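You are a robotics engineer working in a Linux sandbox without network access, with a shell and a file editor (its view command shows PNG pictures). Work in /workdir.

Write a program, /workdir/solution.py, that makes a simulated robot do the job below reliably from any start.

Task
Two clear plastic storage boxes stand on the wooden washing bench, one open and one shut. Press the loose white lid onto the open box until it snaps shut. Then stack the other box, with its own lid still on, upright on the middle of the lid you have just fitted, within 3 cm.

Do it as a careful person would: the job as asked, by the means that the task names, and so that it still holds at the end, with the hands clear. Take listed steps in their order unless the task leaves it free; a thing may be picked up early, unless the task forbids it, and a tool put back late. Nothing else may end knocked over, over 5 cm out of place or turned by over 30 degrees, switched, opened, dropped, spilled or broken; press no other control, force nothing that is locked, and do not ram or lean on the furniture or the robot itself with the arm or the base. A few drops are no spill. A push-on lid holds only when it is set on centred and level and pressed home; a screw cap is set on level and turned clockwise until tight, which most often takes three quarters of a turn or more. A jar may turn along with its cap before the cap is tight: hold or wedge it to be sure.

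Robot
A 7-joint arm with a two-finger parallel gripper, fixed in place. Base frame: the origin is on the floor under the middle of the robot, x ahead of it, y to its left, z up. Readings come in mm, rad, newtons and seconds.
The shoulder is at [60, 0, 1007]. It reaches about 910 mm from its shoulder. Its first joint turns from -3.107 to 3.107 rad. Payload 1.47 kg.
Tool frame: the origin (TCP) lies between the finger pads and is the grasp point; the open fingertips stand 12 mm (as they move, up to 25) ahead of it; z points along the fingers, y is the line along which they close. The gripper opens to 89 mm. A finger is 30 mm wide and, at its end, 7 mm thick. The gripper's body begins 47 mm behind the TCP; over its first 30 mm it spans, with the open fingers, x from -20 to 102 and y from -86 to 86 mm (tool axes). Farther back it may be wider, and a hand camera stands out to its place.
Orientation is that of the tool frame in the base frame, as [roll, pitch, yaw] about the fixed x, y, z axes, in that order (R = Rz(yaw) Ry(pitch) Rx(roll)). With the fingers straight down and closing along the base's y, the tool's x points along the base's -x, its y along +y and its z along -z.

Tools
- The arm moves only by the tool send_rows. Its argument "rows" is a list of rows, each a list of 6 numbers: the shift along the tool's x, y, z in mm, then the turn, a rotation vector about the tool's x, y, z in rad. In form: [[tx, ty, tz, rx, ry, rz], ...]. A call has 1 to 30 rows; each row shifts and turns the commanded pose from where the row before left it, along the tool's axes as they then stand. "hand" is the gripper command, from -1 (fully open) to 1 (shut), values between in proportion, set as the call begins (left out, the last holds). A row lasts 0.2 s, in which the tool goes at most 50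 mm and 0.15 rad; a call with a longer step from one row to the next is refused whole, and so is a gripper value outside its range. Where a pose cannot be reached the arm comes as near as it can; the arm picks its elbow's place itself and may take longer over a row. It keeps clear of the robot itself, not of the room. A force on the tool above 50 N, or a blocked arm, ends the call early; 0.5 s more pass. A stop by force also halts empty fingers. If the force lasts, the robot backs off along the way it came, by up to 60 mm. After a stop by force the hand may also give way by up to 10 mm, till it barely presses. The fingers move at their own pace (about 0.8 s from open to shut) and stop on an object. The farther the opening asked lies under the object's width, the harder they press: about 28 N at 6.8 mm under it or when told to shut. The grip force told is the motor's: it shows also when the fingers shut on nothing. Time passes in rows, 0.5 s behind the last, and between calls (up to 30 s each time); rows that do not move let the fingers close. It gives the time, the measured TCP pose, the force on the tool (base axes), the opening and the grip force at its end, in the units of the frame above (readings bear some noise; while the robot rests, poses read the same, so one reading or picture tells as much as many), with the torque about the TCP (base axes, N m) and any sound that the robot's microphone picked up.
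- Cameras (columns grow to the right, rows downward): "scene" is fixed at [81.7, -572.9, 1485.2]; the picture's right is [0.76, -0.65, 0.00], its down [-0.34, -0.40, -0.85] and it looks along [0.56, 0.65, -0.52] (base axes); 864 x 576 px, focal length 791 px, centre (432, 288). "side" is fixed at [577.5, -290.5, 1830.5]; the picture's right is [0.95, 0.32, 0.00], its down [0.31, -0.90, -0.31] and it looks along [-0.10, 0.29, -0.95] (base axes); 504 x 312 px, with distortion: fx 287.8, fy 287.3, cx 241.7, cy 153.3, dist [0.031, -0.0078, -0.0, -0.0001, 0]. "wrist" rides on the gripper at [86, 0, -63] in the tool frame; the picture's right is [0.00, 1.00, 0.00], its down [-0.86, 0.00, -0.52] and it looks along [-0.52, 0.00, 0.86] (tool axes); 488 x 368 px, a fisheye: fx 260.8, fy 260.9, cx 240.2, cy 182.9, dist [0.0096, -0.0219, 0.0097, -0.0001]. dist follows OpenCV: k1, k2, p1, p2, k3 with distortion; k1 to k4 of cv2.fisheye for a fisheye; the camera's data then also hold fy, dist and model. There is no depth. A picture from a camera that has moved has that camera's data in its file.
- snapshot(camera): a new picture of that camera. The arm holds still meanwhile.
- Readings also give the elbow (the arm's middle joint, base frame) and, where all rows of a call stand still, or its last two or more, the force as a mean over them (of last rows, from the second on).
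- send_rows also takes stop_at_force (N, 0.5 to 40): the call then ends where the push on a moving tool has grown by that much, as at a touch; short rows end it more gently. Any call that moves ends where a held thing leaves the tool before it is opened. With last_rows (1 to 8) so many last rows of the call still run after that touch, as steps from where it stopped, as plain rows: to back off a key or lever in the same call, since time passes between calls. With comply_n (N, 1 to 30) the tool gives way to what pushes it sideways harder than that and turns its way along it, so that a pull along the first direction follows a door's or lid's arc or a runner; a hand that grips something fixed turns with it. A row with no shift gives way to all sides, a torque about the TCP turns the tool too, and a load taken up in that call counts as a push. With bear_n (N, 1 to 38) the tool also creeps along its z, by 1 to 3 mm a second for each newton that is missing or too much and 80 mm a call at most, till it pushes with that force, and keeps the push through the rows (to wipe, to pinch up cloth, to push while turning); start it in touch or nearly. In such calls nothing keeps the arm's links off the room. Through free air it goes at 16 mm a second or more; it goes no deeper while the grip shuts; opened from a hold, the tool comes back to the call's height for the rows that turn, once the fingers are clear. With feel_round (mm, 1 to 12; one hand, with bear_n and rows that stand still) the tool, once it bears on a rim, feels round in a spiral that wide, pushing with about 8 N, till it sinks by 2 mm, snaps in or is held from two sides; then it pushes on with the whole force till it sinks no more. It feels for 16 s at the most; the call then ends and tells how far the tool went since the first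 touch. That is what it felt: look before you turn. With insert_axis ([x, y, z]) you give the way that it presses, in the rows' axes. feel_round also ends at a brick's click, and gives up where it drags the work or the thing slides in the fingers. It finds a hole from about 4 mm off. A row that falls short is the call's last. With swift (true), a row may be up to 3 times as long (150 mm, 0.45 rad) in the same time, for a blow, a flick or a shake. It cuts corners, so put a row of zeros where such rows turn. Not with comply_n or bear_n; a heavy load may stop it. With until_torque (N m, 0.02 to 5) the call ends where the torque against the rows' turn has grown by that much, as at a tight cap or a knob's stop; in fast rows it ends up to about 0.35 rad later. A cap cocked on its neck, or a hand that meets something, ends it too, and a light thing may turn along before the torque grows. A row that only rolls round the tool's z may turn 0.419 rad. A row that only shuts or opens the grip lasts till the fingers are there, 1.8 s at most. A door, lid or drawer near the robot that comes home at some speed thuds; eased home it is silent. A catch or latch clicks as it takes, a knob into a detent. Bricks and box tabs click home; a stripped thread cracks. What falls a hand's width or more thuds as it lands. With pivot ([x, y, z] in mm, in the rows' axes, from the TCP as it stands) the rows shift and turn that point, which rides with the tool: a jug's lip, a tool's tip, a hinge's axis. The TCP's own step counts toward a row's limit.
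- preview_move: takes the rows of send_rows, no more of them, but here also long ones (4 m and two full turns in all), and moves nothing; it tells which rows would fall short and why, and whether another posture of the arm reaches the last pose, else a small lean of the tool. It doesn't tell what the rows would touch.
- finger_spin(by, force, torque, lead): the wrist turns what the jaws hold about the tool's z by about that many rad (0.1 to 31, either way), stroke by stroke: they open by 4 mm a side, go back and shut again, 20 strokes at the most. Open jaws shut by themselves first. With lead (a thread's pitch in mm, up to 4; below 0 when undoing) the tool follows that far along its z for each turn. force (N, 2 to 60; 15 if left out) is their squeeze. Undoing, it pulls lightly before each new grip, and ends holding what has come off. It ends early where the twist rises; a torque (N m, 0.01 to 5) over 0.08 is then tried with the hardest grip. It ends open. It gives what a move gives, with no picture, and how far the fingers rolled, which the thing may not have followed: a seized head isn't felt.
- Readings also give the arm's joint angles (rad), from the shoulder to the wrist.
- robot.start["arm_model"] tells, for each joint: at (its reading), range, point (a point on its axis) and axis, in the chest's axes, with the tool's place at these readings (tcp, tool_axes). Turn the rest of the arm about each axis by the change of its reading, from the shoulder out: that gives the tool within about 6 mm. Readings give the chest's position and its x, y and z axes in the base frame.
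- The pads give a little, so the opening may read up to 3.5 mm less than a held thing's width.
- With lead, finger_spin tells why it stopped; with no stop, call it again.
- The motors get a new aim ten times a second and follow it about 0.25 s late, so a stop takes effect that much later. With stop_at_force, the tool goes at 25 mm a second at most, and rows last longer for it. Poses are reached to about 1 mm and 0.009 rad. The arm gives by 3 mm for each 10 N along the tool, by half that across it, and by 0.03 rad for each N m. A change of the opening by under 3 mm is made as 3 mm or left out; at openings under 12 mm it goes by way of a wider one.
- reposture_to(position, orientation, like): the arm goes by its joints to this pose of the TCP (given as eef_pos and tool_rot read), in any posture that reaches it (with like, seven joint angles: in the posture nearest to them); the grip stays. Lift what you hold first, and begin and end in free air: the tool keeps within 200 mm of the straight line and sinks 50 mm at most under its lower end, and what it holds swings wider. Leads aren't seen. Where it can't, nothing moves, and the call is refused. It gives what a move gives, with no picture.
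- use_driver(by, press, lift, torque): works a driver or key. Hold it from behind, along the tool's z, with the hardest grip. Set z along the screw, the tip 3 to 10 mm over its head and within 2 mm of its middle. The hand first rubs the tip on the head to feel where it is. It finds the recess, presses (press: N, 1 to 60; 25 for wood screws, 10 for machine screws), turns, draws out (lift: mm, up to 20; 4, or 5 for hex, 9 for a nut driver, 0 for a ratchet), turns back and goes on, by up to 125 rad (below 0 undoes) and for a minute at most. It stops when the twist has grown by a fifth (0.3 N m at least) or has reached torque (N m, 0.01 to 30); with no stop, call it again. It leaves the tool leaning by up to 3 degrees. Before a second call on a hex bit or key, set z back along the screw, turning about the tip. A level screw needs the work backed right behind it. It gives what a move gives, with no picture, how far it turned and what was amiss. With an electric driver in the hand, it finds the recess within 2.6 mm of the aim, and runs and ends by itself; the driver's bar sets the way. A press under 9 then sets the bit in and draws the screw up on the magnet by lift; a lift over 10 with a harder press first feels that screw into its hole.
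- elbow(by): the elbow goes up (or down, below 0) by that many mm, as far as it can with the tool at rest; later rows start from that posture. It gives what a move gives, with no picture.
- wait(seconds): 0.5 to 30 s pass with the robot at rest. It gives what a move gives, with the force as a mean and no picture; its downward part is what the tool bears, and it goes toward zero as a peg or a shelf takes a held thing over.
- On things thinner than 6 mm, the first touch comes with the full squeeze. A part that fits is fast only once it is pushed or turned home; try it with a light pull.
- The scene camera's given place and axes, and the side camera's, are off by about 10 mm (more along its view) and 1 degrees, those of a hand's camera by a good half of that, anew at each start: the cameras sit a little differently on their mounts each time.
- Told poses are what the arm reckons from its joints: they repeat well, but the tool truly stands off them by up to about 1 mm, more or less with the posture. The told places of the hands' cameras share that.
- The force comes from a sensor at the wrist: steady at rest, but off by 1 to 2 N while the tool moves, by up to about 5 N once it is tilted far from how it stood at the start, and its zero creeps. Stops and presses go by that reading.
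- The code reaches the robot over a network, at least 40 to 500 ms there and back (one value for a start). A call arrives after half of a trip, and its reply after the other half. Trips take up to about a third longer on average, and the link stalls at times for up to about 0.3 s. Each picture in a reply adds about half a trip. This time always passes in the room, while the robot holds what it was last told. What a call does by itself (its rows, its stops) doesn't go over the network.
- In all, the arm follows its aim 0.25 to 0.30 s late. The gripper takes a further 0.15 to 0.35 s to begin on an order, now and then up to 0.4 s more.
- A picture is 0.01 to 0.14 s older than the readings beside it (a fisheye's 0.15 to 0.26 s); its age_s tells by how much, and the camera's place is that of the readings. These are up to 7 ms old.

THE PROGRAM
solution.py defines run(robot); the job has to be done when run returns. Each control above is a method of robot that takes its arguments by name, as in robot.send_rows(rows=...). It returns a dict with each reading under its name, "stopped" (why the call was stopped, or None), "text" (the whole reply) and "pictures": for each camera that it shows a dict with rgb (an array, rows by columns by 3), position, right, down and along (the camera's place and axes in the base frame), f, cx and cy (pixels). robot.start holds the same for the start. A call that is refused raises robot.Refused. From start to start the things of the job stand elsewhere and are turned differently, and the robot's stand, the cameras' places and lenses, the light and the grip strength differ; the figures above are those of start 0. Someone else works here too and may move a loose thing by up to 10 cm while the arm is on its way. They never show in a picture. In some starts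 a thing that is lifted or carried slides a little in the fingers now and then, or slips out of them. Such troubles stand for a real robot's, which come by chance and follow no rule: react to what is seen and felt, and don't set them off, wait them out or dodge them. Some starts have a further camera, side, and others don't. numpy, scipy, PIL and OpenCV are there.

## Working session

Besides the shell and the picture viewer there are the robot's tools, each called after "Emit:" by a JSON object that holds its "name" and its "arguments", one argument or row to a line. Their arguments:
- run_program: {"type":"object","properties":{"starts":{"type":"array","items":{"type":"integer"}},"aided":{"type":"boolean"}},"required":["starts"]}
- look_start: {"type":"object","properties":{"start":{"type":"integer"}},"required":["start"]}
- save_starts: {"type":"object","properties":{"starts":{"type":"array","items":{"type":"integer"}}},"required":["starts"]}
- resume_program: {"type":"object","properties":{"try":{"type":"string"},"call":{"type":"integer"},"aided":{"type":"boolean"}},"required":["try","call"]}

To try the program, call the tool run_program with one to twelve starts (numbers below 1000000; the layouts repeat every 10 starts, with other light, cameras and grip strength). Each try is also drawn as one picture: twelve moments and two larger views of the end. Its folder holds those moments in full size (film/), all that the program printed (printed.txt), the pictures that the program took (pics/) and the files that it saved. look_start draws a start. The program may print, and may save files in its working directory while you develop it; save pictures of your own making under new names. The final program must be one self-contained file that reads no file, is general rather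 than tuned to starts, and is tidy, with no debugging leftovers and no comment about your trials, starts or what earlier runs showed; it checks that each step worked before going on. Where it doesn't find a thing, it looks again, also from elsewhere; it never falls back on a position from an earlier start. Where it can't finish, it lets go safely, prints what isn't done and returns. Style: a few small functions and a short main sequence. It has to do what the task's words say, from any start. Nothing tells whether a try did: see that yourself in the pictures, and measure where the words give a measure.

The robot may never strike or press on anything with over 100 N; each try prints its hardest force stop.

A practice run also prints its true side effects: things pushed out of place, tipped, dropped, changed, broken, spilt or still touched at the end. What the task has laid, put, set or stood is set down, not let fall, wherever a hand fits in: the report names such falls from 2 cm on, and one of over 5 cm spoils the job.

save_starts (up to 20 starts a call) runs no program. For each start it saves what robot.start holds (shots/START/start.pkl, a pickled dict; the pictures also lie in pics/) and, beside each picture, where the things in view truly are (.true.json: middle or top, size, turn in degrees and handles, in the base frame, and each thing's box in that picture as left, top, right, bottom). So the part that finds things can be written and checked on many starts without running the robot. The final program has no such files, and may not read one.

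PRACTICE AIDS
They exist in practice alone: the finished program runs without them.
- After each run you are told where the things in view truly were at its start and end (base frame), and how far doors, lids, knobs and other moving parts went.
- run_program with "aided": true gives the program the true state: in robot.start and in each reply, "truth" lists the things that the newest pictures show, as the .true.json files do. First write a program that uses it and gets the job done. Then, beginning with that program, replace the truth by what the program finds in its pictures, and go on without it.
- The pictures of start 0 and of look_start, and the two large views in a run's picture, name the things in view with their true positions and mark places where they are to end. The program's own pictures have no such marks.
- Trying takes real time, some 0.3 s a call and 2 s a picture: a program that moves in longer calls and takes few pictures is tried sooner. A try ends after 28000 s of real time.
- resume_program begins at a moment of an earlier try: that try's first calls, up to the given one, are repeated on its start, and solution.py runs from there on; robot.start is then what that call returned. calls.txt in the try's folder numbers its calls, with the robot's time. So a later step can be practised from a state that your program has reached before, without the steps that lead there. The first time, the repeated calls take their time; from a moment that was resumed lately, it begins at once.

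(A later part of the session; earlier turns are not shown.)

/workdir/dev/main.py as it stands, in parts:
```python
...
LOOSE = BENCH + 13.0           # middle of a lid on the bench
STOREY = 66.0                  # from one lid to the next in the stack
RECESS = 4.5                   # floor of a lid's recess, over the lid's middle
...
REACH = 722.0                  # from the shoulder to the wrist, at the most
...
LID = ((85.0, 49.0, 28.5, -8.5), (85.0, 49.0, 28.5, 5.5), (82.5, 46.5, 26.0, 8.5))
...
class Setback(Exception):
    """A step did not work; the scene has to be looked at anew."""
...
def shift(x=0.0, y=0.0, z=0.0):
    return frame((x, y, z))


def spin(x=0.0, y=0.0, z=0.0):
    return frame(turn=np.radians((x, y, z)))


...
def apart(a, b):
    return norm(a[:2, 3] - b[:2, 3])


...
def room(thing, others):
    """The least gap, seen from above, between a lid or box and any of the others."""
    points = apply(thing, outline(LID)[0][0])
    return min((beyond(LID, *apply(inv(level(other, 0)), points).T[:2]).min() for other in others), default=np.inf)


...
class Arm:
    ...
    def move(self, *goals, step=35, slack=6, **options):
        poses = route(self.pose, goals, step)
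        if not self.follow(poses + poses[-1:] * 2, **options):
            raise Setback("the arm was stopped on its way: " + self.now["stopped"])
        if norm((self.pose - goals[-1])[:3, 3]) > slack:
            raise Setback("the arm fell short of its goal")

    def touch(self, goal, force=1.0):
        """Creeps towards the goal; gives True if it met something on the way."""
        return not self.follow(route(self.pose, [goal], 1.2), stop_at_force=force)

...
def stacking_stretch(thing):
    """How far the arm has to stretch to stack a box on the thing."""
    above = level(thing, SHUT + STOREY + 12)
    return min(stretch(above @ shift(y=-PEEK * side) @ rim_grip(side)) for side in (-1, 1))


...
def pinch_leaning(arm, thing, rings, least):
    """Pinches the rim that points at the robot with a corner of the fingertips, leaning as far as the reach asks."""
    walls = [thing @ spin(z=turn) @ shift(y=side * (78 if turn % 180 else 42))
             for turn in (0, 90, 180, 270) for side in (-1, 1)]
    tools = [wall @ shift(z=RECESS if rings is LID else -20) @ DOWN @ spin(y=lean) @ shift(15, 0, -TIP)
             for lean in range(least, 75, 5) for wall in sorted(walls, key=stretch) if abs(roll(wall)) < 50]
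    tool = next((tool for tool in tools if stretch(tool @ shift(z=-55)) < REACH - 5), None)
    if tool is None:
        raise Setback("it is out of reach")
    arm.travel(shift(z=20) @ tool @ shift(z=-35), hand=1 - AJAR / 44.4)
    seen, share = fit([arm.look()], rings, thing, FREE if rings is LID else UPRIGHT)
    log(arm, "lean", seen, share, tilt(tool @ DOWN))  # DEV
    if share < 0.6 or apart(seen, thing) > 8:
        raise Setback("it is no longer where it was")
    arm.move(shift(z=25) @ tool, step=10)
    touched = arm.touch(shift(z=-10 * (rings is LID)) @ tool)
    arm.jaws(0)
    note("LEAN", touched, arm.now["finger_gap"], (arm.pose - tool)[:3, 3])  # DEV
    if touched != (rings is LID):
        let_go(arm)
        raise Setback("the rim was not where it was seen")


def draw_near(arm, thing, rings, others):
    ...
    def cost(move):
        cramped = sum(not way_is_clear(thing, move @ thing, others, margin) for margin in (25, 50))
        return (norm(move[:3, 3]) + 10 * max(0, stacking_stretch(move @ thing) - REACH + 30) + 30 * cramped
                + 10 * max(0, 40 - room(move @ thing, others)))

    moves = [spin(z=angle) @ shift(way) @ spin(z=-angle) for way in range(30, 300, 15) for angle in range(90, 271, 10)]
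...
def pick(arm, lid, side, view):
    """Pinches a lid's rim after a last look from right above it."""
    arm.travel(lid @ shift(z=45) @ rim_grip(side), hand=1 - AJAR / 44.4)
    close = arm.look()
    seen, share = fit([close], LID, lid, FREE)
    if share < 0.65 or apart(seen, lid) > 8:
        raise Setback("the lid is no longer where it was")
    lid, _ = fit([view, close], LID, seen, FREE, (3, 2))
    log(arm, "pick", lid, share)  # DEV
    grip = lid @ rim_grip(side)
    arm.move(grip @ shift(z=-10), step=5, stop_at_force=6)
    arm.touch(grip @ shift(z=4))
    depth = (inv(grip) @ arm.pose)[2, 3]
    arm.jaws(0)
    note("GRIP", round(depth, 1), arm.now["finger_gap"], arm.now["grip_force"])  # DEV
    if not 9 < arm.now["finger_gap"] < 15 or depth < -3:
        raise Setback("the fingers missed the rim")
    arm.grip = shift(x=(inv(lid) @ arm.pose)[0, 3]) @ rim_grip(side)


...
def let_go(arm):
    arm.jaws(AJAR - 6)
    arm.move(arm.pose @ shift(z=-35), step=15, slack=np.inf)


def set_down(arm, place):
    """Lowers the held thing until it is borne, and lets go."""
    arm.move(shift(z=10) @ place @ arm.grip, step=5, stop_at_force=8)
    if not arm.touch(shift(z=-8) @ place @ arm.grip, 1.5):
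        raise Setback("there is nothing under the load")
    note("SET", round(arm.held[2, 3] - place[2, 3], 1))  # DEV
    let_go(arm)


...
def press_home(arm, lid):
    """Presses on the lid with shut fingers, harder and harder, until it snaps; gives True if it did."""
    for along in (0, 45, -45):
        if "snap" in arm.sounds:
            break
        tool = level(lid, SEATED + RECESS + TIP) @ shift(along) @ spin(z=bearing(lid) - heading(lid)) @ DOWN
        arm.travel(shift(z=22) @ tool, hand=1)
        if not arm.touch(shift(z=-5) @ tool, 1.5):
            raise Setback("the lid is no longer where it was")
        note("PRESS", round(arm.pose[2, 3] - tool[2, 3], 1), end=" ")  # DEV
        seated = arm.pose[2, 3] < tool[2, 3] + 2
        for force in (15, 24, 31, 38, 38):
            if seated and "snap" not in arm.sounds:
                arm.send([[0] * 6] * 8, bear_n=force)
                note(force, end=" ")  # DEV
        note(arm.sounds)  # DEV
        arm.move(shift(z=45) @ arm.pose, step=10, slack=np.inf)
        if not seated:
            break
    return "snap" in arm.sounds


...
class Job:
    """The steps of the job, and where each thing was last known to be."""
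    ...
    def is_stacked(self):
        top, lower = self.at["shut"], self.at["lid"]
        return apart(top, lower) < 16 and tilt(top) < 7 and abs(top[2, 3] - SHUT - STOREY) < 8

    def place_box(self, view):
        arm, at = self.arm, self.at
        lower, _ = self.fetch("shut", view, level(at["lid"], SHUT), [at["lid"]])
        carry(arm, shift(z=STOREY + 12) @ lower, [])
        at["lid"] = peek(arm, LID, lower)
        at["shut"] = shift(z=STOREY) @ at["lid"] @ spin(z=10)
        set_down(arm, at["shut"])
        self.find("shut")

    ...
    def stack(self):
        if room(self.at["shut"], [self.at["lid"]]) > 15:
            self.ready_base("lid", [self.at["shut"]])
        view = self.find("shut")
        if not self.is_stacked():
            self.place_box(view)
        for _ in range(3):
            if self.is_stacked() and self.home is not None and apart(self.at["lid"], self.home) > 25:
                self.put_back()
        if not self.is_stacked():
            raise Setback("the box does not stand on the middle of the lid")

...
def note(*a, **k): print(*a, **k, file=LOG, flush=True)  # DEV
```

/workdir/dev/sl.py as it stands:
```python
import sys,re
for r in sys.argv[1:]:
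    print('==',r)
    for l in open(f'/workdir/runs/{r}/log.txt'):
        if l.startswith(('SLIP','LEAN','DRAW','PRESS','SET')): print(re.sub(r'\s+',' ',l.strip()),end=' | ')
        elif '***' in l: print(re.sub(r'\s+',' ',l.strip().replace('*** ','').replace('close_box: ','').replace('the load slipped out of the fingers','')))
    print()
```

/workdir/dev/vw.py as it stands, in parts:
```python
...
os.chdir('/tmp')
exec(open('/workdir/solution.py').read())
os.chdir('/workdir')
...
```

```bash
cd /workdir; cut -c1-200 runs/019_start7/log.txt; echo; cut -c1-200 runs/019_start3/log.txt
```

```text
CAL [-6.9  7.3 -0.2] [-0.2  0.3  0.3] 0.99
35s found lid [611.1 -29.7 863.7  89.8   3.2] l(610,-30,863 y-90 t3)
54s found box [822.8 156.7 911.4  79.3   0. ] f(822,156,880 y-101 t0)
59s lean [822.9 157.3 911.3  79.1   0. ] 0.99 20.0 f(822,156,880 y-101 t0)
LEAN False 12.0 [ 0.3 -0.6  1.3]
DRAW [-155.    56.4]
78s found box [684.6 209.9 911.1  69.1   0. ] f(684,209,880 y-111 t0) l(610,-30,863 y-90 t3)
83s pick [611.  -29.6 864.4  89.8   3. ] 0.91 l(610,-30,863 y-90 t3)
GRIP 1.5 12.0 22.4
97s peek [684.2 210.7 911.   68.8   0. ] 0.96 [0.6 0.7] -0.28 f(684,209,880 y-111 t0) l(705,201,935 y-111 t2)
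104s hooked  f(690,207,881 y-111 t0) l(691,207,912 y-111 t1)
111s found lid [691.7 208.4 910.6  68.4   1.3] f(690,207,880 y-111 t0) l(690,207,911 y-111 t0)
PRESS -0.9 15 24 snap
128s found lid [692.2 208.6 909.4  68.3   1.6] f(691,207,880 y-111 t0) l(691,207,909 y-111 t0)
132s found shut [ 651.2 -268.5  909.3   89.7    0.7] f(650,-270,880 y-90 t0) l(650,-270,909 y-90 t0)
139s pick [ 650.9 -269.1  909.2   90.     1.6] 0.92 f(650,-270,880 y-90 t0) l(650,-270,909 y-90 t0)
GRIP -0.5 12.0 22.6
155s peek [691.1 207.9 909.5  68.3   0. ] 0.97 [-1.1  0.7] 0.02 f(691,207,880 y-111 t0) f(712,199,958 y-112 t1) l(691,207,909 y-111 t0) l(713,199,987 y-112 t1)
SET 4.1
167s found shut [691.3 208.4 977.1  77.5   1.5] f(691,207,880 y-111 t0) f(690,207,948 y-102 t0) l(691,207,909 y-111 t0) l(690,207,977 y-102 t0)
PUSH 139 None [-1.4, 4.1, 1.0]
189s found shut [826.7 184.1 976.8  87.7   0.1] f(827,184,880 y-101 t0) f(825,183,948 y-92 t0) l(827,184,909 y-101 t0) l(825,183,977 y-92 t0)
PUSH 1 None [-0.9, 4.0, 1.0]
213s found shut [826.7 184.3 976.6  87.9   0.3] f(827,184,880 y-101 t0) f(826,183,948 y-92 t0) l(827,184,909 y-101 t0) l(826,183,977 y-92 t0)
PUSH 1 None [-0.2, 3.7, 0.8]
230s found shut [826.8 184.4 976.5  88.    0.2] f(827,184,880 y-101 t0) f(826,183,948 y-92 t0) l(827,184,909 y-101 t0) l(826,183,977 y-92 t0)

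CAL [-6.2 -0.2 -2.6] [-0.2 -0.2 -0.4] 0.96
37s found lid [561.4  19.6 863.8  90.3   3.3] l(560,20,863 y-90 t3)
47s found box [591.9 379.2 911.3  33.3   0. ] f(591,379,880 y33 t0)
53s pick [561.4  19.5 864.1  90.4   3.4] 0.9 l(560,20,863 y-90 t3)
GRIP 0.7 12.0 27.3
SLIP at [574.4 175.1 889.7  85.3   0.1]
62s *** close_box: the load slipped out of the fingers  f(591,379,880 y33 t0) l(571,124,863 y-93 t3)
76s found lid [572.2 124.  863.8  87.4   3.4] l(571,124,863 y-93 t3)
80s found box [592.1 379.4 911.3  33.4   0. ] f(591,379,880 y33 t0) l(571,124,863 y-93 t3)
85s pick [572.4 123.5 863.6  87.3   3.8] 0.89 l(571,124,863 y-93 t3)
GRIP 0.1 0.0 21.9
92s *** close_box: the fingers missed the rim  l(578,123,873 y-94 t17)
100s found lid [570.5 123.7 863.5  86.3   3.4] l(569,123,863 y-94 t3)
103s found box [591.9 379.3 910.9  33.3   0. ] f(591,379,880 y33 t0) l(569,123,863 y-94 t3)
108s pick [570.5 123.3 863.6  86.2   3.7] 0.86 l(569,123,863 y-94 t3)
GRIP 0.0 12.0 27.6
124s peek [592.  378.4 910.9  33.2   0. ] 0.84 [-0.4 -0.8] -0.11 f(591,379,880 y33 t0) l(578,398,935 y-146 t1)
131s hooked  f(588,383,880 y33 t0) l(589,383,911 y-147 t0)
137s found lid [590.3 383.5 910.5  33.9   0.4] f(588,383,880 y33 t0) l(589,383,911 y-147 t0)
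PRESS -0.4 15 24 snap
154s found lid [590.6 383.9 909.1  33.8   1. ] f(589,383,880 y33 t0) l(589,383,909 y-147 t0)
159s found shut [ 612.6 -220.1  909.6   90.4    0.6] f(611,-220,880 y-90 t0) l(611,-220,909 y-90 t0)
165s pick [ 612.6 -220.4  910.2  -89.6    1.5] 0.94 f(611,-220,880 y-90 t0) l(611,-220,909 y-90 t0)
GRIP -0.0 0.0 22.5
172s *** stack: the fingers missed the rim  f(611,-220,880 y-90 t0) l(611,-220,909 y-90 t0)
182s found lid [590.6 384.1 909.1  33.8   0.5] f(589,383,880 y33 t0) l(589,383,909 y-147 t0)
187s found shut [ 612.1 -220.   909.3   90.4    0.5] f(610,-220,880 y-90 t0) l(610,-220,909 y-90 t0)
192s pick [ 612.1 -220.6  909.9  -89.7    1.5] 0.85 f(610,-220,880 y-90 t0) l(610,-220,909 y-90 t0)
GRIP -0.6 12.0 27.8
213s peek [590.1 382.9 909.5  33.6   0. ] 0.94 [-1.1 -0.8] -0.14 f(589,383,880 y33 t0) f(602,365,957 y34 t1) l(589,383,909 y-147 t0) l(602,365,986 y34 t1)
SET 4.2
224s found shut [592.2 383.3 977.   44.5   1.5] f(589,383,880 y33 t0) f(590,382,948 y44 t0) l(589,383,909 y-147 t0) l(590,382,977 y44 t0)
```

View /workdir/runs/019_start7/film.png

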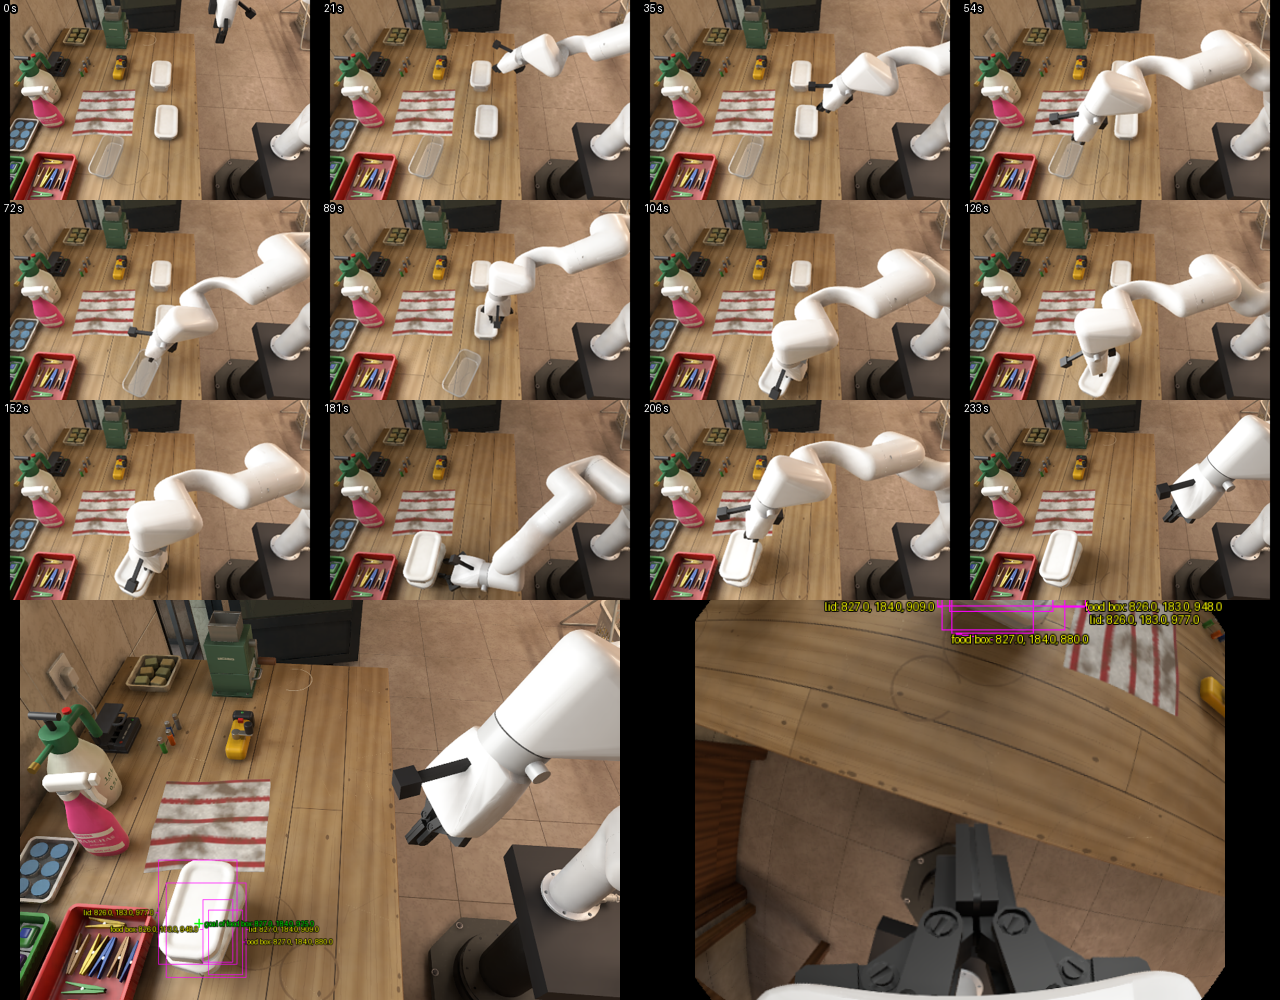

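```bash
cd /workdir && python3 - <<'E'
s=open('solution.py').read()
def rep(a,b):
    global s
    assert s.count(a)==1,(s.count(a),a)
    s=s.replace(a,b)
rep("STOREY = 66.0 ","STOREY = 68.0 ")
rep('''        return (norm(move[:3, 3]) + 10 * max(0, stacking_stretch(move @ thing) - REACH + 30) + 30 * cramped
                + 10 * max(0, 40 - room(move @ thing, others)))
''','''        askew = min(abs(move[:3, 3] @ thing[:3, :2]))
        return (norm(move[:3, 3]) + 10 * max(0, stacking_stretch(move @ thing) - REACH + 20) + 30 * cramped
                + 10 * max(0, 40 - room(move @ thing, others)) + askew)
''')
rep("SHUT + STOREY + 12)","SHUT + STOREY + 10)")
rep("shift(z=STOREY + 12) @ lower","shift(z=STOREY + 10) @ lower")
rep('''for _ in range(3):
            if self.is_stacked() and self.home is not None and apart(self.at["lid"], self.home) > 25:''','''for _ in range(2):
            if self.is_stacked() and self.home is not None and apart(self.at["lid"], self.home) > 30:''')
open('solution.py','w').write(s)
E
cp solution.py dev/main.py
```

```text
(no output)
```

Emit:
{"name": "run_program", "arguments": {
  "starts": [30,31,32,34,35,36,38,39],
  "aided": true
}}

```text
start 30: the program ran to its end; ended at 150 s after 60 calls; force stops 0; side effects: none; picture: runs/020_start30/film.png
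truly, at the start (base frame, mm): food box middle [588.0, 264.0, 880.0], turned -111.0 degrees; food box middle [649.0, -270.0, 880.0], turned -90.0 degrees; lid middle [610.0, -30.0, 863.0], turned -90.0 degrees
truly, at the end (base frame, mm): food box middle [593.0, 263.0, 880.0], turned -111.0 degrees; food box middle [592.0, 262.0, 948.0], turned -102.0 degrees; lid middle [593.0, 263.0, 909.0], turned -111.0 degrees; lid middle [592.0, 262.0, 977.0], turned -102.0 degrees
truly, parts that move: torch crank turns from 0 (shut) to 360 (open) degrees: 0 at the start, 0 to 0 on the way, 0 at the end; torch switch slides from 0 (shut) to 8 (open) mm: 0 at the start, 0 to 0 on the way, 0 at the end; soap flaker crank turns from 0 (shut) to 360 (open) degrees: 0 at the start, 0 to 0 on the way, 0 at the end; peg jaw turns from 0 (shut) to 20 (open) degrees: -0 at the start, -0 to -0 on the way, -0 at the end; peg jaw turns from 0 (shut) to 20 (open) degrees: -0 at the start, -0 to -0 on the way, -0 at the end; peg jaw turns from 0 (shut) to 20 (open) degrees: -0 at the start, -0 to -0 on the way, -0 at the end; peg jaw turns from 0 (shut) to 20 (open) degrees: -0 at the start, -0 to -0 on the way, -0 at the end; peg jaw turns from 0 (shut) to 20 (open) degrees: -0 at the start, -0 to -0 on the way, -0 at the end
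Done: the lid has snapped shut and the other box stands on its middle.

start 31: the program ran to its end; ended at 184 s after 89 calls; force stops 0; side effects: none; picture: runs/020_start31/film.png
truly, at the start (base frame, mm): food box middle [627.0, 160.0, 880.0], turned -137.0 degrees; food box middle [560.0, -302.0, 880.0], turned -90.0 degrees; lid middle [560.0, -30.0, 863.0], turned -90.0 degrees; lid middle [560.0, -302.0, 909.0], turned -90.0 degrees
truly, at the end (base frame, mm): food box middle [632.0, 156.0, 880.0], turned -138.0 degrees; food box middle [631.0, 155.0, 948.0], turned 52.0 degrees; lid middle [632.0, 156.0, 909.0], turned -138.0 degrees; lid middle [631.0, 155.0, 977.0], turned 52.0 degrees
truly, parts that move: torch crank turns from 0 (shut) to 360 (open) degrees: 0 at the start, 0 to 0 on the way, 0 at the end; torch switch slides from 0 (shut) to 8 (open) mm: 0 at the start, 0 to 0 on the way, 0 at the end; soap flaker crank turns from 0 (shut) to 360 (open) degrees: 0 at the start, 0 to 0 on the way, 0 at the end; peg jaw turns from 0 (shut) to 20 (open) degrees: -0 at the start, -0 to -0 on the way, -0 at the end; peg jaw turns from 0 (shut) to 20 (open) degrees: -0 at the start, -0 to -0 on the way, -0 at the end; peg jaw turns from 0 (shut) to 20 (open) degrees: -0 at the start, -0 to -0 on the way, -0 at the end; peg jaw turns from 0 (shut) to 20 (open) degrees: -0 at the start, -0 to -0 on the way, -0 at the end; peg jaw turns from 0 (shut) to 20 (open) degrees: -0 at the start, -0 to -0 on the way, -0 at the end
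close_box: the load slipped out of the fingers
close_box: the load slipped out of the fingers
Done: the lid has snapped shut and the other box stands on its middle.

start 32: the program ran to its end; ended at 340 s after 157 calls; force stops 0; side effects: none; picture: runs/020_start32/film.png
truly, at the start (base frame, mm): food box middle [617.0, 264.0, 880.0], turned 169.0 degrees; food box middle [664.0, -270.0, 880.0], turned -90.0 degrees; lid middle [610.0, -30.0, 863.0], turned -90.0 degrees
truly, at the end (base frame, mm): food box middle [621.0, 269.0, 880.0], turned 169.0 degrees; food box middle [625.0, 269.0, 948.0], turned -2.0 degrees; lid middle [621.0, 269.0, 909.0], turned -11.0 degrees; lid middle [625.0, 269.0, 977.0], turned -2.0 degrees
truly, parts that move: torch crank turns from 0 (shut) to 360 (open) degrees: 0 at the start, 0 to 0 on the way, 0 at the end; torch switch slides from 0 (shut) to 8 (open) mm: 0 at the start, 0 to 0 on the way, 0 at the end; soap flaker crank turns from 0 (shut) to 360 (open) degrees: 0 at the start, 0 to 0 on the way, 0 at the end; grater drum turns from 0 (shut) to 360 (open) degrees: 0 at the start, 0 to 0 on the way, 0 at the end; peg jaw turns from 0 (shut) to 20 (open) degrees: -0 at the start, -0 to -0 on the way, -0 at the end; peg jaw turns from 0 (shut) to 20 (open) degrees: -0 at the start, -0 to -0 on the way, -0 at the end; peg jaw turns from 0 (shut) to 20 (open) degrees: -0 at the start, -0 to -0 on the way, -0 at the end; peg jaw turns from 0 (shut) to 20 (open) degrees: -0 at the start, -0 to -0 on the way, -0 at the end
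close_box: the load slipped out of the fingers
close_box: the load lay out of reach and was drawn nearer
close_box: the arm was stopped on its way: stopped in row 7: the held thing left the tool; the commanded pose is now the measured one
close_box: the load lay out of reach and was drawn nearer
close_box: the fingers missed the rim
close_box: the load slipped out of the fingers
close_box: the load slipped out of the fingers
Done: the lid has snapped shut and the other box stands on its middle.

start 34: the program ran to its end; ended at 159 s after 68 calls; force stops 0; side effects: none; picture: runs/020_start34/film.png
truly, at the start (base frame, mm): food box middle [548.0, 319.0, 880.0], turned -64.0 degrees; food box middle [506.0, -270.0, 880.0], turned -90.0 degrees; lid middle [610.0, -30.0, 863.0], turned -90.0 degrees; lid middle [506.0, -270.0, 909.0], turned -90.0 degrees
truly, at the end (base frame, mm): food box middle [549.0, 319.0, 880.0], turned -64.0 degrees; food box middle [550.0, 319.0, 948.0], turned -54.0 degrees; lid middle [549.0, 319.0, 909.0], turned -64.0 degrees; lid middle [550.0, 319.0, 977.0], turned -54.0 degrees
truly, parts that move: torch crank turns from 0 (shut) to 360 (open) degrees: 0 at the start, 0 to 0 on the way, 0 at the end; torch switch slides from 0 (shut) to 8 (open) mm: 0 at the start, 0 to 0 on the way, 0 at the end; peg jaw turns from 0 (shut) to 20 (open) degrees: -0 at the start, -0 to -0 on the way, -0 at the end; peg jaw turns from 0 (shut) to 20 (open) degrees: -0 at the start, -0 to -0 on the way, -0 at the end; peg jaw turns from 0 (shut) to 20 (open) degrees: -0 at the start, -0 to -0 on the way, -0 at the end
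close_box: the load slipped out of the fingers
close_box: the fingers missed the rim
Done: the lid has snapped shut and the other box stands on its middle.

start 35: the program ran to its end; ended at 157 s after 73 calls; force stops 0; side effects: none; picture: runs/020_start35/film.png
truly, at the start (base frame, mm): food box middle [563.0, 312.0, 880.0], turned -166.0 degrees; food box middle [560.0, -320.0, 880.0], turned -90.0 degrees; lid middle [560.0, -30.0, 863.0], turned -90.0 degrees
truly, at the end (base frame, mm): food box middle [562.0, 318.0, 880.0], turned -167.0 degrees; food box middle [563.0, 317.0, 948.0], turned 24.0 degrees; lid middle [562.0, 318.0, 909.0], turned 13.0 degrees; lid middle [563.0, 317.0, 977.0], turned 24.0 degrees; scrubbing brush middle [770.0, 420.0, 869.0], turned -70.0 degrees
truly, parts that move: torch crank turns from 0 (shut) to 360 (open) degrees: 0 at the start, 0 to 0 on the way, 0 at the end; torch switch slides from 0 (shut) to 8 (open) mm: 0 at the start, 0 to 0 on the way, 0 at the end; soap flaker crank turns from 0 (shut) to 360 (open) degrees: 0 at the start, 0 to 0 on the way, 0 at the end; peg jaw turns from 0 (shut) to 20 (open) degrees: -0 at the start, -0 to -0 on the way, -0 at the end; peg jaw turns from 0 (shut) to 20 (open) degrees: -0 at the start, -0 to -0 on the way, -0 at the end; peg jaw turns from 0 (shut) to 20 (open) degrees: -0 at the start, -0 to -0 on the way, -0 at the end; peg jaw turns from 0 (shut) to 20 (open) degrees: -0 at the start, -0 to -0 on the way, -0 at the end; peg jaw turns from 0 (shut) to 20 (open) degrees: -0 at the start, -0 to -0 on the way, -0 at the end
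close_box: the fingers missed the rim
Done: the lid has snapped shut and the other box stands on its middle.

start 36: the program ran to its end; ended at 139 s after 61 calls; force stops 0; side effects: none; picture: runs/020_start36/film.png
truly, at the start (base frame, mm): food box middle [609.0, 324.0, 880.0], turned 149.0 degrees; food box middle [580.0, -270.0, 880.0], turned -90.0 degrees; lid middle [610.0, -30.0, 863.0], turned -90.0 degrees; lid middle [580.0, -270.0, 909.0], turned -90.0 degrees
truly, at the end (base frame, mm): food box middle [612.0, 330.0, 880.0], turned 149.0 degrees; food box middle [614.0, 330.0, 948.0], turned -21.0 degrees; lid middle [612.0, 330.0, 909.0], turned -31.0 degrees; lid middle [614.0, 330.0, 977.0], turned -21.0 degrees
truly, parts that move: torch crank turns from 0 (shut) to 360 (open) degrees: 0 at the start, 0 to 0 on the way, 0 at the end; torch switch slides from 0 (shut) to 8 (open) mm: 0 at the start, 0 to 0 on the way, 0 at the end; soap flaker crank turns from 0 (shut) to 360 (open) degrees: 0 at the start, 0 to 0 on the way, 0 at the end; peg jaw turns from 0 (shut) to 20 (open) degrees: -0 at the start, -0 to -0 on the way, -0 at the end; peg jaw turns from 0 (shut) to 20 (open) degrees: -0 at the start, -0 to -0 on the way, -0 at the end; peg jaw turns from 0 (shut) to 20 (open) degrees: -0 at the start, -0 to -0 on the way, -0 at the end; peg jaw turns from 0 (shut) to 20 (open) degrees: -0 at the start, -0 to -0 on the way, -0 at the end; peg jaw turns from 0 (shut) to 20 (open) degrees: -0 at the start, -0 to -0 on the way, -0 at the end
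Done: the lid has snapped shut and the other box stands on its middle.

start 38: the program ran to its end; ended at 164 s after 75 calls; force stops 0; side effects: none; picture: runs/020_start38/film.png
truly, at the start (base frame, mm): food box middle [590.0, 115.0, 880.0], turned -48.0 degrees; food box middle [583.0, -320.0, 880.0], turned -90.0 degrees; lid middle [610.0, -80.0, 863.0], turned -90.0 degrees; lid middle [583.0, -320.0, 909.0], turned -90.0 degrees
truly, at the end (base frame, mm): food box middle [594.0, 118.0, 880.0], turned -48.0 degrees; food box middle [597.0, 118.0, 948.0], turned -38.0 degrees; lid middle [594.0, 118.0, 909.0], turned -48.0 degrees; lid middle [597.0, 118.0, 977.0], turned -38.0 degrees
truly, parts that move: torch crank turns from 0 (shut) to 360 (open) degrees: 0 at the start, 0 to 0 on the way, 0 at the end; torch switch slides from 0 (shut) to 8 (open) mm: 0 at the start, 0 to 0 on the way, 0 at the end; soap flaker crank turns from 0 (shut) to 360 (open) degrees: 0 at the start, 0 to 0 on the way, 0 at the end; peg jaw turns from 0 (shut) to 20 (open) degrees: -0 at the start, -0 to -0 on the way, -0 at the end; peg jaw turns from 0 (shut) to 20 (open) degrees: -0 at the start, -0 to -0 on the way, -0 at the end
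close_box: the load slipped out of the fingers
close_box: the load slipped out of the fingers
Done: the lid has snapped shut and the other box stands on its middle.

start 39: the program ran to its end; ended at 154 s after 72 calls; force stops 0; side effects: none; picture: runs/020_start39/film.png
truly, at the start (base frame, mm): food box middle [556.0, 290.0, 880.0], turned 8.0 degrees; food box middle [527.0, -220.0, 880.0], turned -90.0 degrees; lid middle [610.0, 20.0, 863.0], turned -90.0 degrees; lid middle [527.0, -220.0, 909.0], turned -90.0 degrees
truly, at the end (base frame, mm): food box middle [556.0, 299.0, 880.0], turned 8.0 degrees; food box middle [555.0, 300.0, 948.0], turned 17.0 degrees; lid middle [556.0, 299.0, 909.0], turned 8.0 degrees; lid middle [555.0, 300.0, 977.0], turned 17.0 degrees
truly, parts that move: torch crank turns from 0 (shut) to 360 (open) degrees: 0 at the start, 0 to 0 on the way, 0 at the end; torch switch slides from 0 (shut) to 8 (open) mm: 0 at the start, 0 to 0 on the way, 0 at the end; peg jaw turns from 0 (shut) to 20 (open) degrees: -0 at the start, -0 to -0 on the way, -0 at the end; peg jaw turns from 0 (shut) to 20 (open) degrees: -0 at the start, -0 to -0 on the way, -0 at the end; peg jaw turns from 0 (shut) to 20 (open) degrees: -0 at the start, -0 to -0 on the way, -0 at the end
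stack: the fingers missed the rim
Done: the lid has snapped shut and the other box stands on its middle.
```

```bash
cd /workdir; python3 dev/sl.py 020_start3{1,2,4,5,8,9}; grep -h -B1 -A1 "^GRIP" runs/020_start3{2,4,5,9}/log.txt | grep -B1 -A1 "GRIP.* 0.0 [0-9]" | cut -c1-170; grep -h "^GRIP" runs/020_*/log.txt | tr '\n' ';'; grep -h -o "peek.*\] [01]\.[0-9]* " runs/020_*/log.txt | awk '{printf "%s ",$NF}'
```

```text
== 020_start31
SLIP at [559.8 -31.3 936. 70.7 0.3] | 55s f(627,160,880 y-137 t0) l(562,-24,863 y-107 t3)
SLIP at [561.4 -26.1 925.2 72.3 1. ] | 84s f(627,160,880 y-137 t0) l(558,-23,863 y-107 t3)
PRESS -0.5 15 24 31 snap | SET 2.3 | 
== 020_start32
SLIP at [621.7 284.7 936.6 -11.6 0.1] | 67s f(617,264,880 y169 t0) l(634,318,898 y-11 t45)
LEAN True 0.0 [ 0.5 -0.5 5.3] | DRAW [-67.5 80.4] | 111s the load lay out of reach and was drawn nearer f(617,264,880 y169 t0) l(629,326,891 y-11 t47)
LEAN True 11.9 [ 0.7 -0.4 -1.2] | DRAW [-67.5 80.4] | 134s the arm was stopped on its way: stopped in row 7: the held thing left the tool; the commanded pose is now the measured one f(617,263,880 y169 t0) l(608,346,888 y-5 t40)
LEAN True 11.9 [-0.2 -0.2 -1.5] | DRAW [-37.5 65. ] | 167s the load lay out of reach and was drawn nearer f(617,263,880 y169 t0) l(571,393,863 y-5 t3)
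186s the fingers missed the rim f(617,263,880 y169 t0) l(571,393,863 y-5 t3)
SLIP at [571.6 392.3 929.9 -5.3 0.5] | 208s f(617,263,880 y169 t0) l(565,391,863 y-5 t3)
SLIP at [616.1 259.2 936.1 -52.1 0.3] | 241s f(617,263,880 y169 t0) l(622,269,919 y-62 t0)
PRESS -0.7 15 24 snap | SET 2.1 | 
== 020_start34
SLIP at [532.4 312.1 943.1 115.7 14. ] | 66s f(548,319,880 y-64 t0) l(546,317,916 y-64 t9)
87s the fingers missed the rim f(548,319,880 y-64 t0) l(548,319,911 y-64 t0)
PRESS -0.4 15 24 snap | SET 1.9 | 
== 020_start35
52s the fingers missed the rim l(561,-31,863 y-90 t3)
PRESS -0.5 15 24 31 snap | SET 1.8 | 
== 020_start38
SLIP at [593.7 79. 936.2 96.4 0.2] | 56s f(590,115,880 y-48 t0) l(622,6,894 y-84 t24)
SLIP at [590.4 115.5 925.2 132.1 14.2] | 94s f(592,116,880 y-48 t0) l(592,117,911 y-48 t0)
PRESS -1.0 15 24 31 snap | SET 1.1 | 
== 020_start39
PRESS 0.4 15 24 snap | 106s stack: the fingers missed the rim l(528,-220,909 y-90 t0)
SET 2.7 | 
180s pick [572.2 392.6 863.7  -5.6   3.6] 0.88 f(617,263,880 y169 t0) l(571,393,863 y-5 t3)
GRIP -6.9 0.0 22.9
186s *** close_box: the fingers missed the rim  f(617,263,880 y169 t0) l(571,393,863 y-5 t3)
--
80s pick [545.8 317.1 915.8 116.   10.2] 0.96 f(548,319,880 y-64 t0) l(546,317,916 y-64 t9)
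GRIP 0.6 0.0 22.7
87s *** close_box: the fingers missed the rim  f(548,319,880 y-64 t0) l(548,319,911 y-64 t0)
--
46s pick [560.6 -30.8 863.6 -90.2   3.3] 0.97 l(560,-30,863 y-90 t3)
GRIP -4.0 0.0 22.9
52s *** close_box: the fingers missed the rim  l(561,-31,863 y-90 t3)
--
99s pick [ 527.1 -220.   909.3  -90.6    0.8] 0.98 l(527,-220,909 y-90 t0)
GRIP -0.9 0.0 21.8
106s *** stack: the fingers missed the rim  l(528,-220,909 y-90 t0)
GRIP -0.0 12.0 28.1;GRIP -0.7 12.0 27.9;GRIP -0.8 12.0 20.0;GRIP -0.7 12.0 20.3;GRIP -1.3 12.0 19.5;GRIP -0.0 12.0 19.7;GRIP -0.2 11.9 27.6;GRIP -6.9 0.0 22.9;GRIP -1.7 11.9 27.6;GRIP 0.4 11.9 27.4;GRIP 0.8 11.9 28.2;GRIP -0.5 11.9 28.0;GRIP -0.2 12.0 28.1;GRIP 0.6 0.0 22.7;GRIP -0.2 12.0 28.0;GRIP -4.0 0.0 22.9;GRIP -0.4 12.1 28.4;GRIP -0.2 12.1 27.7;GRIP -0.0 12.0 28.5;GRIP -0.1 12.0 28.0;GRIP 0.2 12.0 24.6;GRIP -0.1 12.0 24.7;GRIP -0.0 12.0 25.0;GRIP -0.6 12.1 27.9;GRIP -0.9 0.0 21.8;GRIP -0.4 12.1 28.7;0.96 0.97 0.96 1.0 0.16 0.84 0.12 1.24 0.92 0.13 0.12 0.94 1.02 0.68 0.84 0.96 
```

```bash
cd /workdir && python3 - <<'E'
s=open('solution.py').read()
def rep(a,b):
    global s
    assert s.count(a)==1,(s.count(a),a)
    s=s.replace(a,b)
rep("def touch(self, goal, force=1.0):","def touch(self, goal):")
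rep("1.2), stop_at_force=force)","1.2), stop_at_force=2.5)")
rep("place @ arm.grip, 1.5):","place @ arm.grip):")
rep("shift(z=-5) @ tool, 1.5):","shift(z=-5) @ tool):")
rep('''    if touched != (rings is LID):
        let_go(arm)
        raise Setback("the rim was not where it was seen")
''','''    if touched != (rings is LID) or arm.now["finger_gap"] < 1:
        raise Setback("the fingers missed the rim")
''')
rep('''arm.now["finger_gap"], arm.now["grip_force"])  # DEV''','''arm.now["finger_gap"], arm.now["grip_force"], arm.now["force"], round((inv(grip) @ arm.pose)[2, 3], 1))  # DEV''')
open('solution.py','w').write(s)
E
cp solution.py dev/main.py
cat > dev/expE.py <<'E'

_find = Job.find; COUNT = {}
def find(self, name):
    view = _find(self, name)
    key = name + ("2" if "snap" in self.arm.sounds else "")
    COUNT[key] = COUNT.get(key, 0) + 1
    if (key, COUNT[key]) in (("lid", 1), ("box", 2), ("shut2", 1), ("lid2", 2)):
        rng = np.random.default_rng(int(self.arm.now["t"] * 1000)); a = rng.uniform(-120, 120) + 180
        d = rng.uniform(30, 95)
        self.at[name] = shift(d * np.cos(np.radians(a)), d * np.sin(np.radians(a))) @ self.at[name] @ spin(z=rng.uniform(-20, 20))
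        note("FAKE", name, round(a), round(d))
    return view
Job.find = find
E
cat dev/main.py dev/expE.py > solution.py
```

```text
(no output)
```

Emit:
{"name": "run_program", "arguments": {
  "starts": [40,41,45,48],
  "aided": true
}}

```text
start 40: the program ran to its end; ended at 311 s after 129 calls; force stops 0; side effects: none; picture: runs/021_start40/film.png
truly, at the start (base frame, mm): food box middle [588.0, 264.0, 880.0], turned -111.0 degrees; food box middle [649.0, -270.0, 880.0], turned -90.0 degrees; lid middle [610.0, -30.0, 863.0], turned -90.0 degrees
truly, at the end (base frame, mm): food box middle [592.0, 267.0, 880.0], turned -115.0 degrees; food box middle [592.0, 267.0, 948.0], turned 73.0 degrees; lid middle [592.0, 267.0, 909.0], turned -115.0 degrees; lid middle [592.0, 267.0, 977.0], turned 73.0 degrees
truly, parts that move: torch crank turns from 0 (shut) to 360 (open) degrees: 0 at the start, 0 to 0 on the way, 0 at the end; torch switch slides from 0 (shut) to 8 (open) mm: 0 at the start, 0 to 0 on the way, 0 at the end; soap flaker crank turns from 0 (shut) to 360 (open) degrees: 0 at the start, 0 to 0 on the way, 0 at the end; peg jaw turns from 0 (shut) to 20 (open) degrees: -0 at the start, -0 to -0 on the way, -0 at the end; peg jaw turns from 0 (shut) to 20 (open) degrees: -0 at the start, -0 to -0 on the way, -0 at the end; peg jaw turns from 0 (shut) to 20 (open) degrees: -0 at the start, -0 to -0 on the way, -0 at the end; peg jaw turns from 0 (shut) to 20 (open) degrees: -0 at the start, -0 to -0 on the way, -0 at the end; peg jaw turns from 0 (shut) to 20 (open) degrees: -0 at the start, -0 to -0 on the way, -0 at the end
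close_box: the lid is no longer where it was
close_box: the box is no longer where it was
stack: the lid is no longer where it was
stack: the box is no longer where it was
Done: the lid has snapped shut and the other box stands on its middle.

start 41: the program ran to its end; ended at 332 s after 150 calls; force stops 0; side effects: none; picture: runs/021_start41/film.png
truly, at the start (base frame, mm): food box middle [627.0, 160.0, 880.0], turned -137.0 degrees; food box middle [560.0, -302.0, 880.0], turned -90.0 degrees; lid middle [560.0, -30.0, 863.0], turned -90.0 degrees; lid middle [560.0, -302.0, 909.0], turned -90.0 degrees
truly, at the end (base frame, mm): food box middle [651.0, 189.0, 880.0], turned -145.0 degrees; food box middle [650.0, 191.0, 948.0], turned -135.0 degrees; lid middle [651.0, 189.0, 909.0], turned -145.0 degrees; lid middle [650.0, 191.0, 977.0], turned -135.0 degrees
truly, parts that move: torch crank turns from 0 (shut) to 360 (open) degrees: 0 at the start, 0 to 0 on the way, 0 at the end; torch switch slides from 0 (shut) to 8 (open) mm: 0 at the start, 0 to 0 on the way, 0 at the end; soap flaker crank turns from 0 (shut) to 360 (open) degrees: 0 at the start, 0 to 0 on the way, 0 at the end; peg jaw turns from 0 (shut) to 20 (open) degrees: -0 at the start, -0 to -0 on the way, -0 at the end; peg jaw turns from 0 (shut) to 20 (open) degrees: -0 at the start, -0 to -0 on the way, -0 at the end; peg jaw turns from 0 (shut) to 20 (open) degrees: -0 at the start, -0 to -0 on the way, -0 at the end; peg jaw turns from 0 (shut) to 20 (open) degrees: -0 at the start, -0 to -0 on the way, -0 at the end; stain spray trigger turns from 0 (shut) to 18 (open) degrees: -0 at the start, -0 to -0 on the way, -0 at the end
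close_box: the lid is no longer where it was
close_box: the load slipped out of the fingers
close_box: the box is no longer where it was
close_box: the load slipped out of the fingers
stack: the lid is no longer where it was
stack: the box is no longer where it was
Done: the lid has snapped shut and the other box stands on its middle.

start 45: the program ran to its end; ended at 303 s after 135 calls; force stops 0; side effects: none; picture: runs/021_start45/film.png
truly, at the start (base frame, mm): food box middle [563.0, 312.0, 880.0], turned -166.0 degrees; food box middle [560.0, -320.0, 880.0], turned -90.0 degrees; lid middle [560.0, -30.0, 863.0], turned -90.0 degrees
truly, at the end (base frame, mm): food box middle [561.0, 318.0, 880.0], turned -166.0 degrees; food box middle [559.0, 319.0, 948.0], turned 25.0 degrees; lid middle [561.0, 318.0, 909.0], turned 14.0 degrees; lid middle [559.0, 319.0, 977.0], turned 25.0 degrees
truly, parts that move: torch crank turns from 0 (shut) to 360 (open) degrees: 0 at the start, 0 to 0 on the way, 0 at the end; torch switch slides from 0 (shut) to 8 (open) mm: 0 at the start, 0 to 0 on the way, 0 at the end; soap flaker crank turns from 0 (shut) to 360 (open) degrees: 0 at the start, 0 to 0 on the way, 0 at the end; peg jaw turns from 0 (shut) to 20 (open) degrees: -0 at the start, -0 to -0 on the way, -0 at the end; peg jaw turns from 0 (shut) to 20 (open) degrees: -0 at the start, -0 to -0 on the way, -0 at the end; peg jaw turns from 0 (shut) to 20 (open) degrees: -0 at the start, -0 to -0 on the way, -0 at the end; peg jaw turns from 0 (shut) to 20 (open) degrees: -0 at the start, -0 to -0 on the way, -0 at the end; peg jaw turns from 0 (shut) to 20 (open) degrees: -0 at the start, -0 to -0 on the way, -0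 at the end
close_box: the lid is no longer where it was
close_box: the box is no longer where it was
stack: the lid is no longer where it was
stack: the box is no longer where it was
Done: the lid has snapped shut and the other box stands on its middle.

start 48: the program ran to its end; ended at 280 s after 124 calls; force stops 0; side effects: none; picture: runs/021_start48/film.png
truly, at the start (base frame, mm): food box middle [590.0, 115.0, 880.0], turned -48.0 degrees; food box middle [583.0, -320.0, 880.0], turned -90.0 degrees; lid middle [610.0, -80.0, 863.0], turned -90.0 degrees; lid middle [583.0, -320.0, 909.0], turned -90.0 degrees
truly, at the end (base frame, mm): food box middle [593.0, 140.0, 880.0], turned -40.0 degrees; food box middle [594.0, 139.0, 948.0], turned -30.0 degrees; lid middle [593.0, 140.0, 909.0], turned -39.0 degrees; lid middle [594.0, 139.0, 977.0], turned -30.0 degrees
truly, parts that move: torch crank turns from 0 (shut) to 360 (open) degrees: 0 at the start, 0 to 0 on the way, 0 at the end; torch switch slides from 0 (shut) to 8 (open) mm: 0 at the start, 0 to 0 on the way, 0 at the end; soap flaker crank turns from 0 (shut) to 360 (open) degrees: 0 at the start, 0 to 0 on the way, 0 at the end; peg jaw turns from 0 (shut) to 20 (open) degrees: -0 at the start, -0 to -0 on the way, -0 at the end; peg jaw turns from 0 (shut) to 20 (open) degrees: -0 at the start, -0 to -0 on the way, -0 at the end; peg jaw turns from 0 (shut) to 20 (open) degrees: -0 at the start, -0 to -0 on the way, -0 at the end; peg jaw turns from 0 (shut) to 20 (open) degrees: -0 at the start, -0 to -0 on the way, -0 at the end; peg jaw turns from 0 (shut) to 20 (open) degrees: -0 at the start, -0 to -0 on the way, -0 at the end
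close_box: the lid is no longer where it was
close_box: the box is no longer where it was
stack: the lid is no longer where it was
stack: the box is no longer where it was
Done: the lid has snapped shut and the other box stands on its middle.
```

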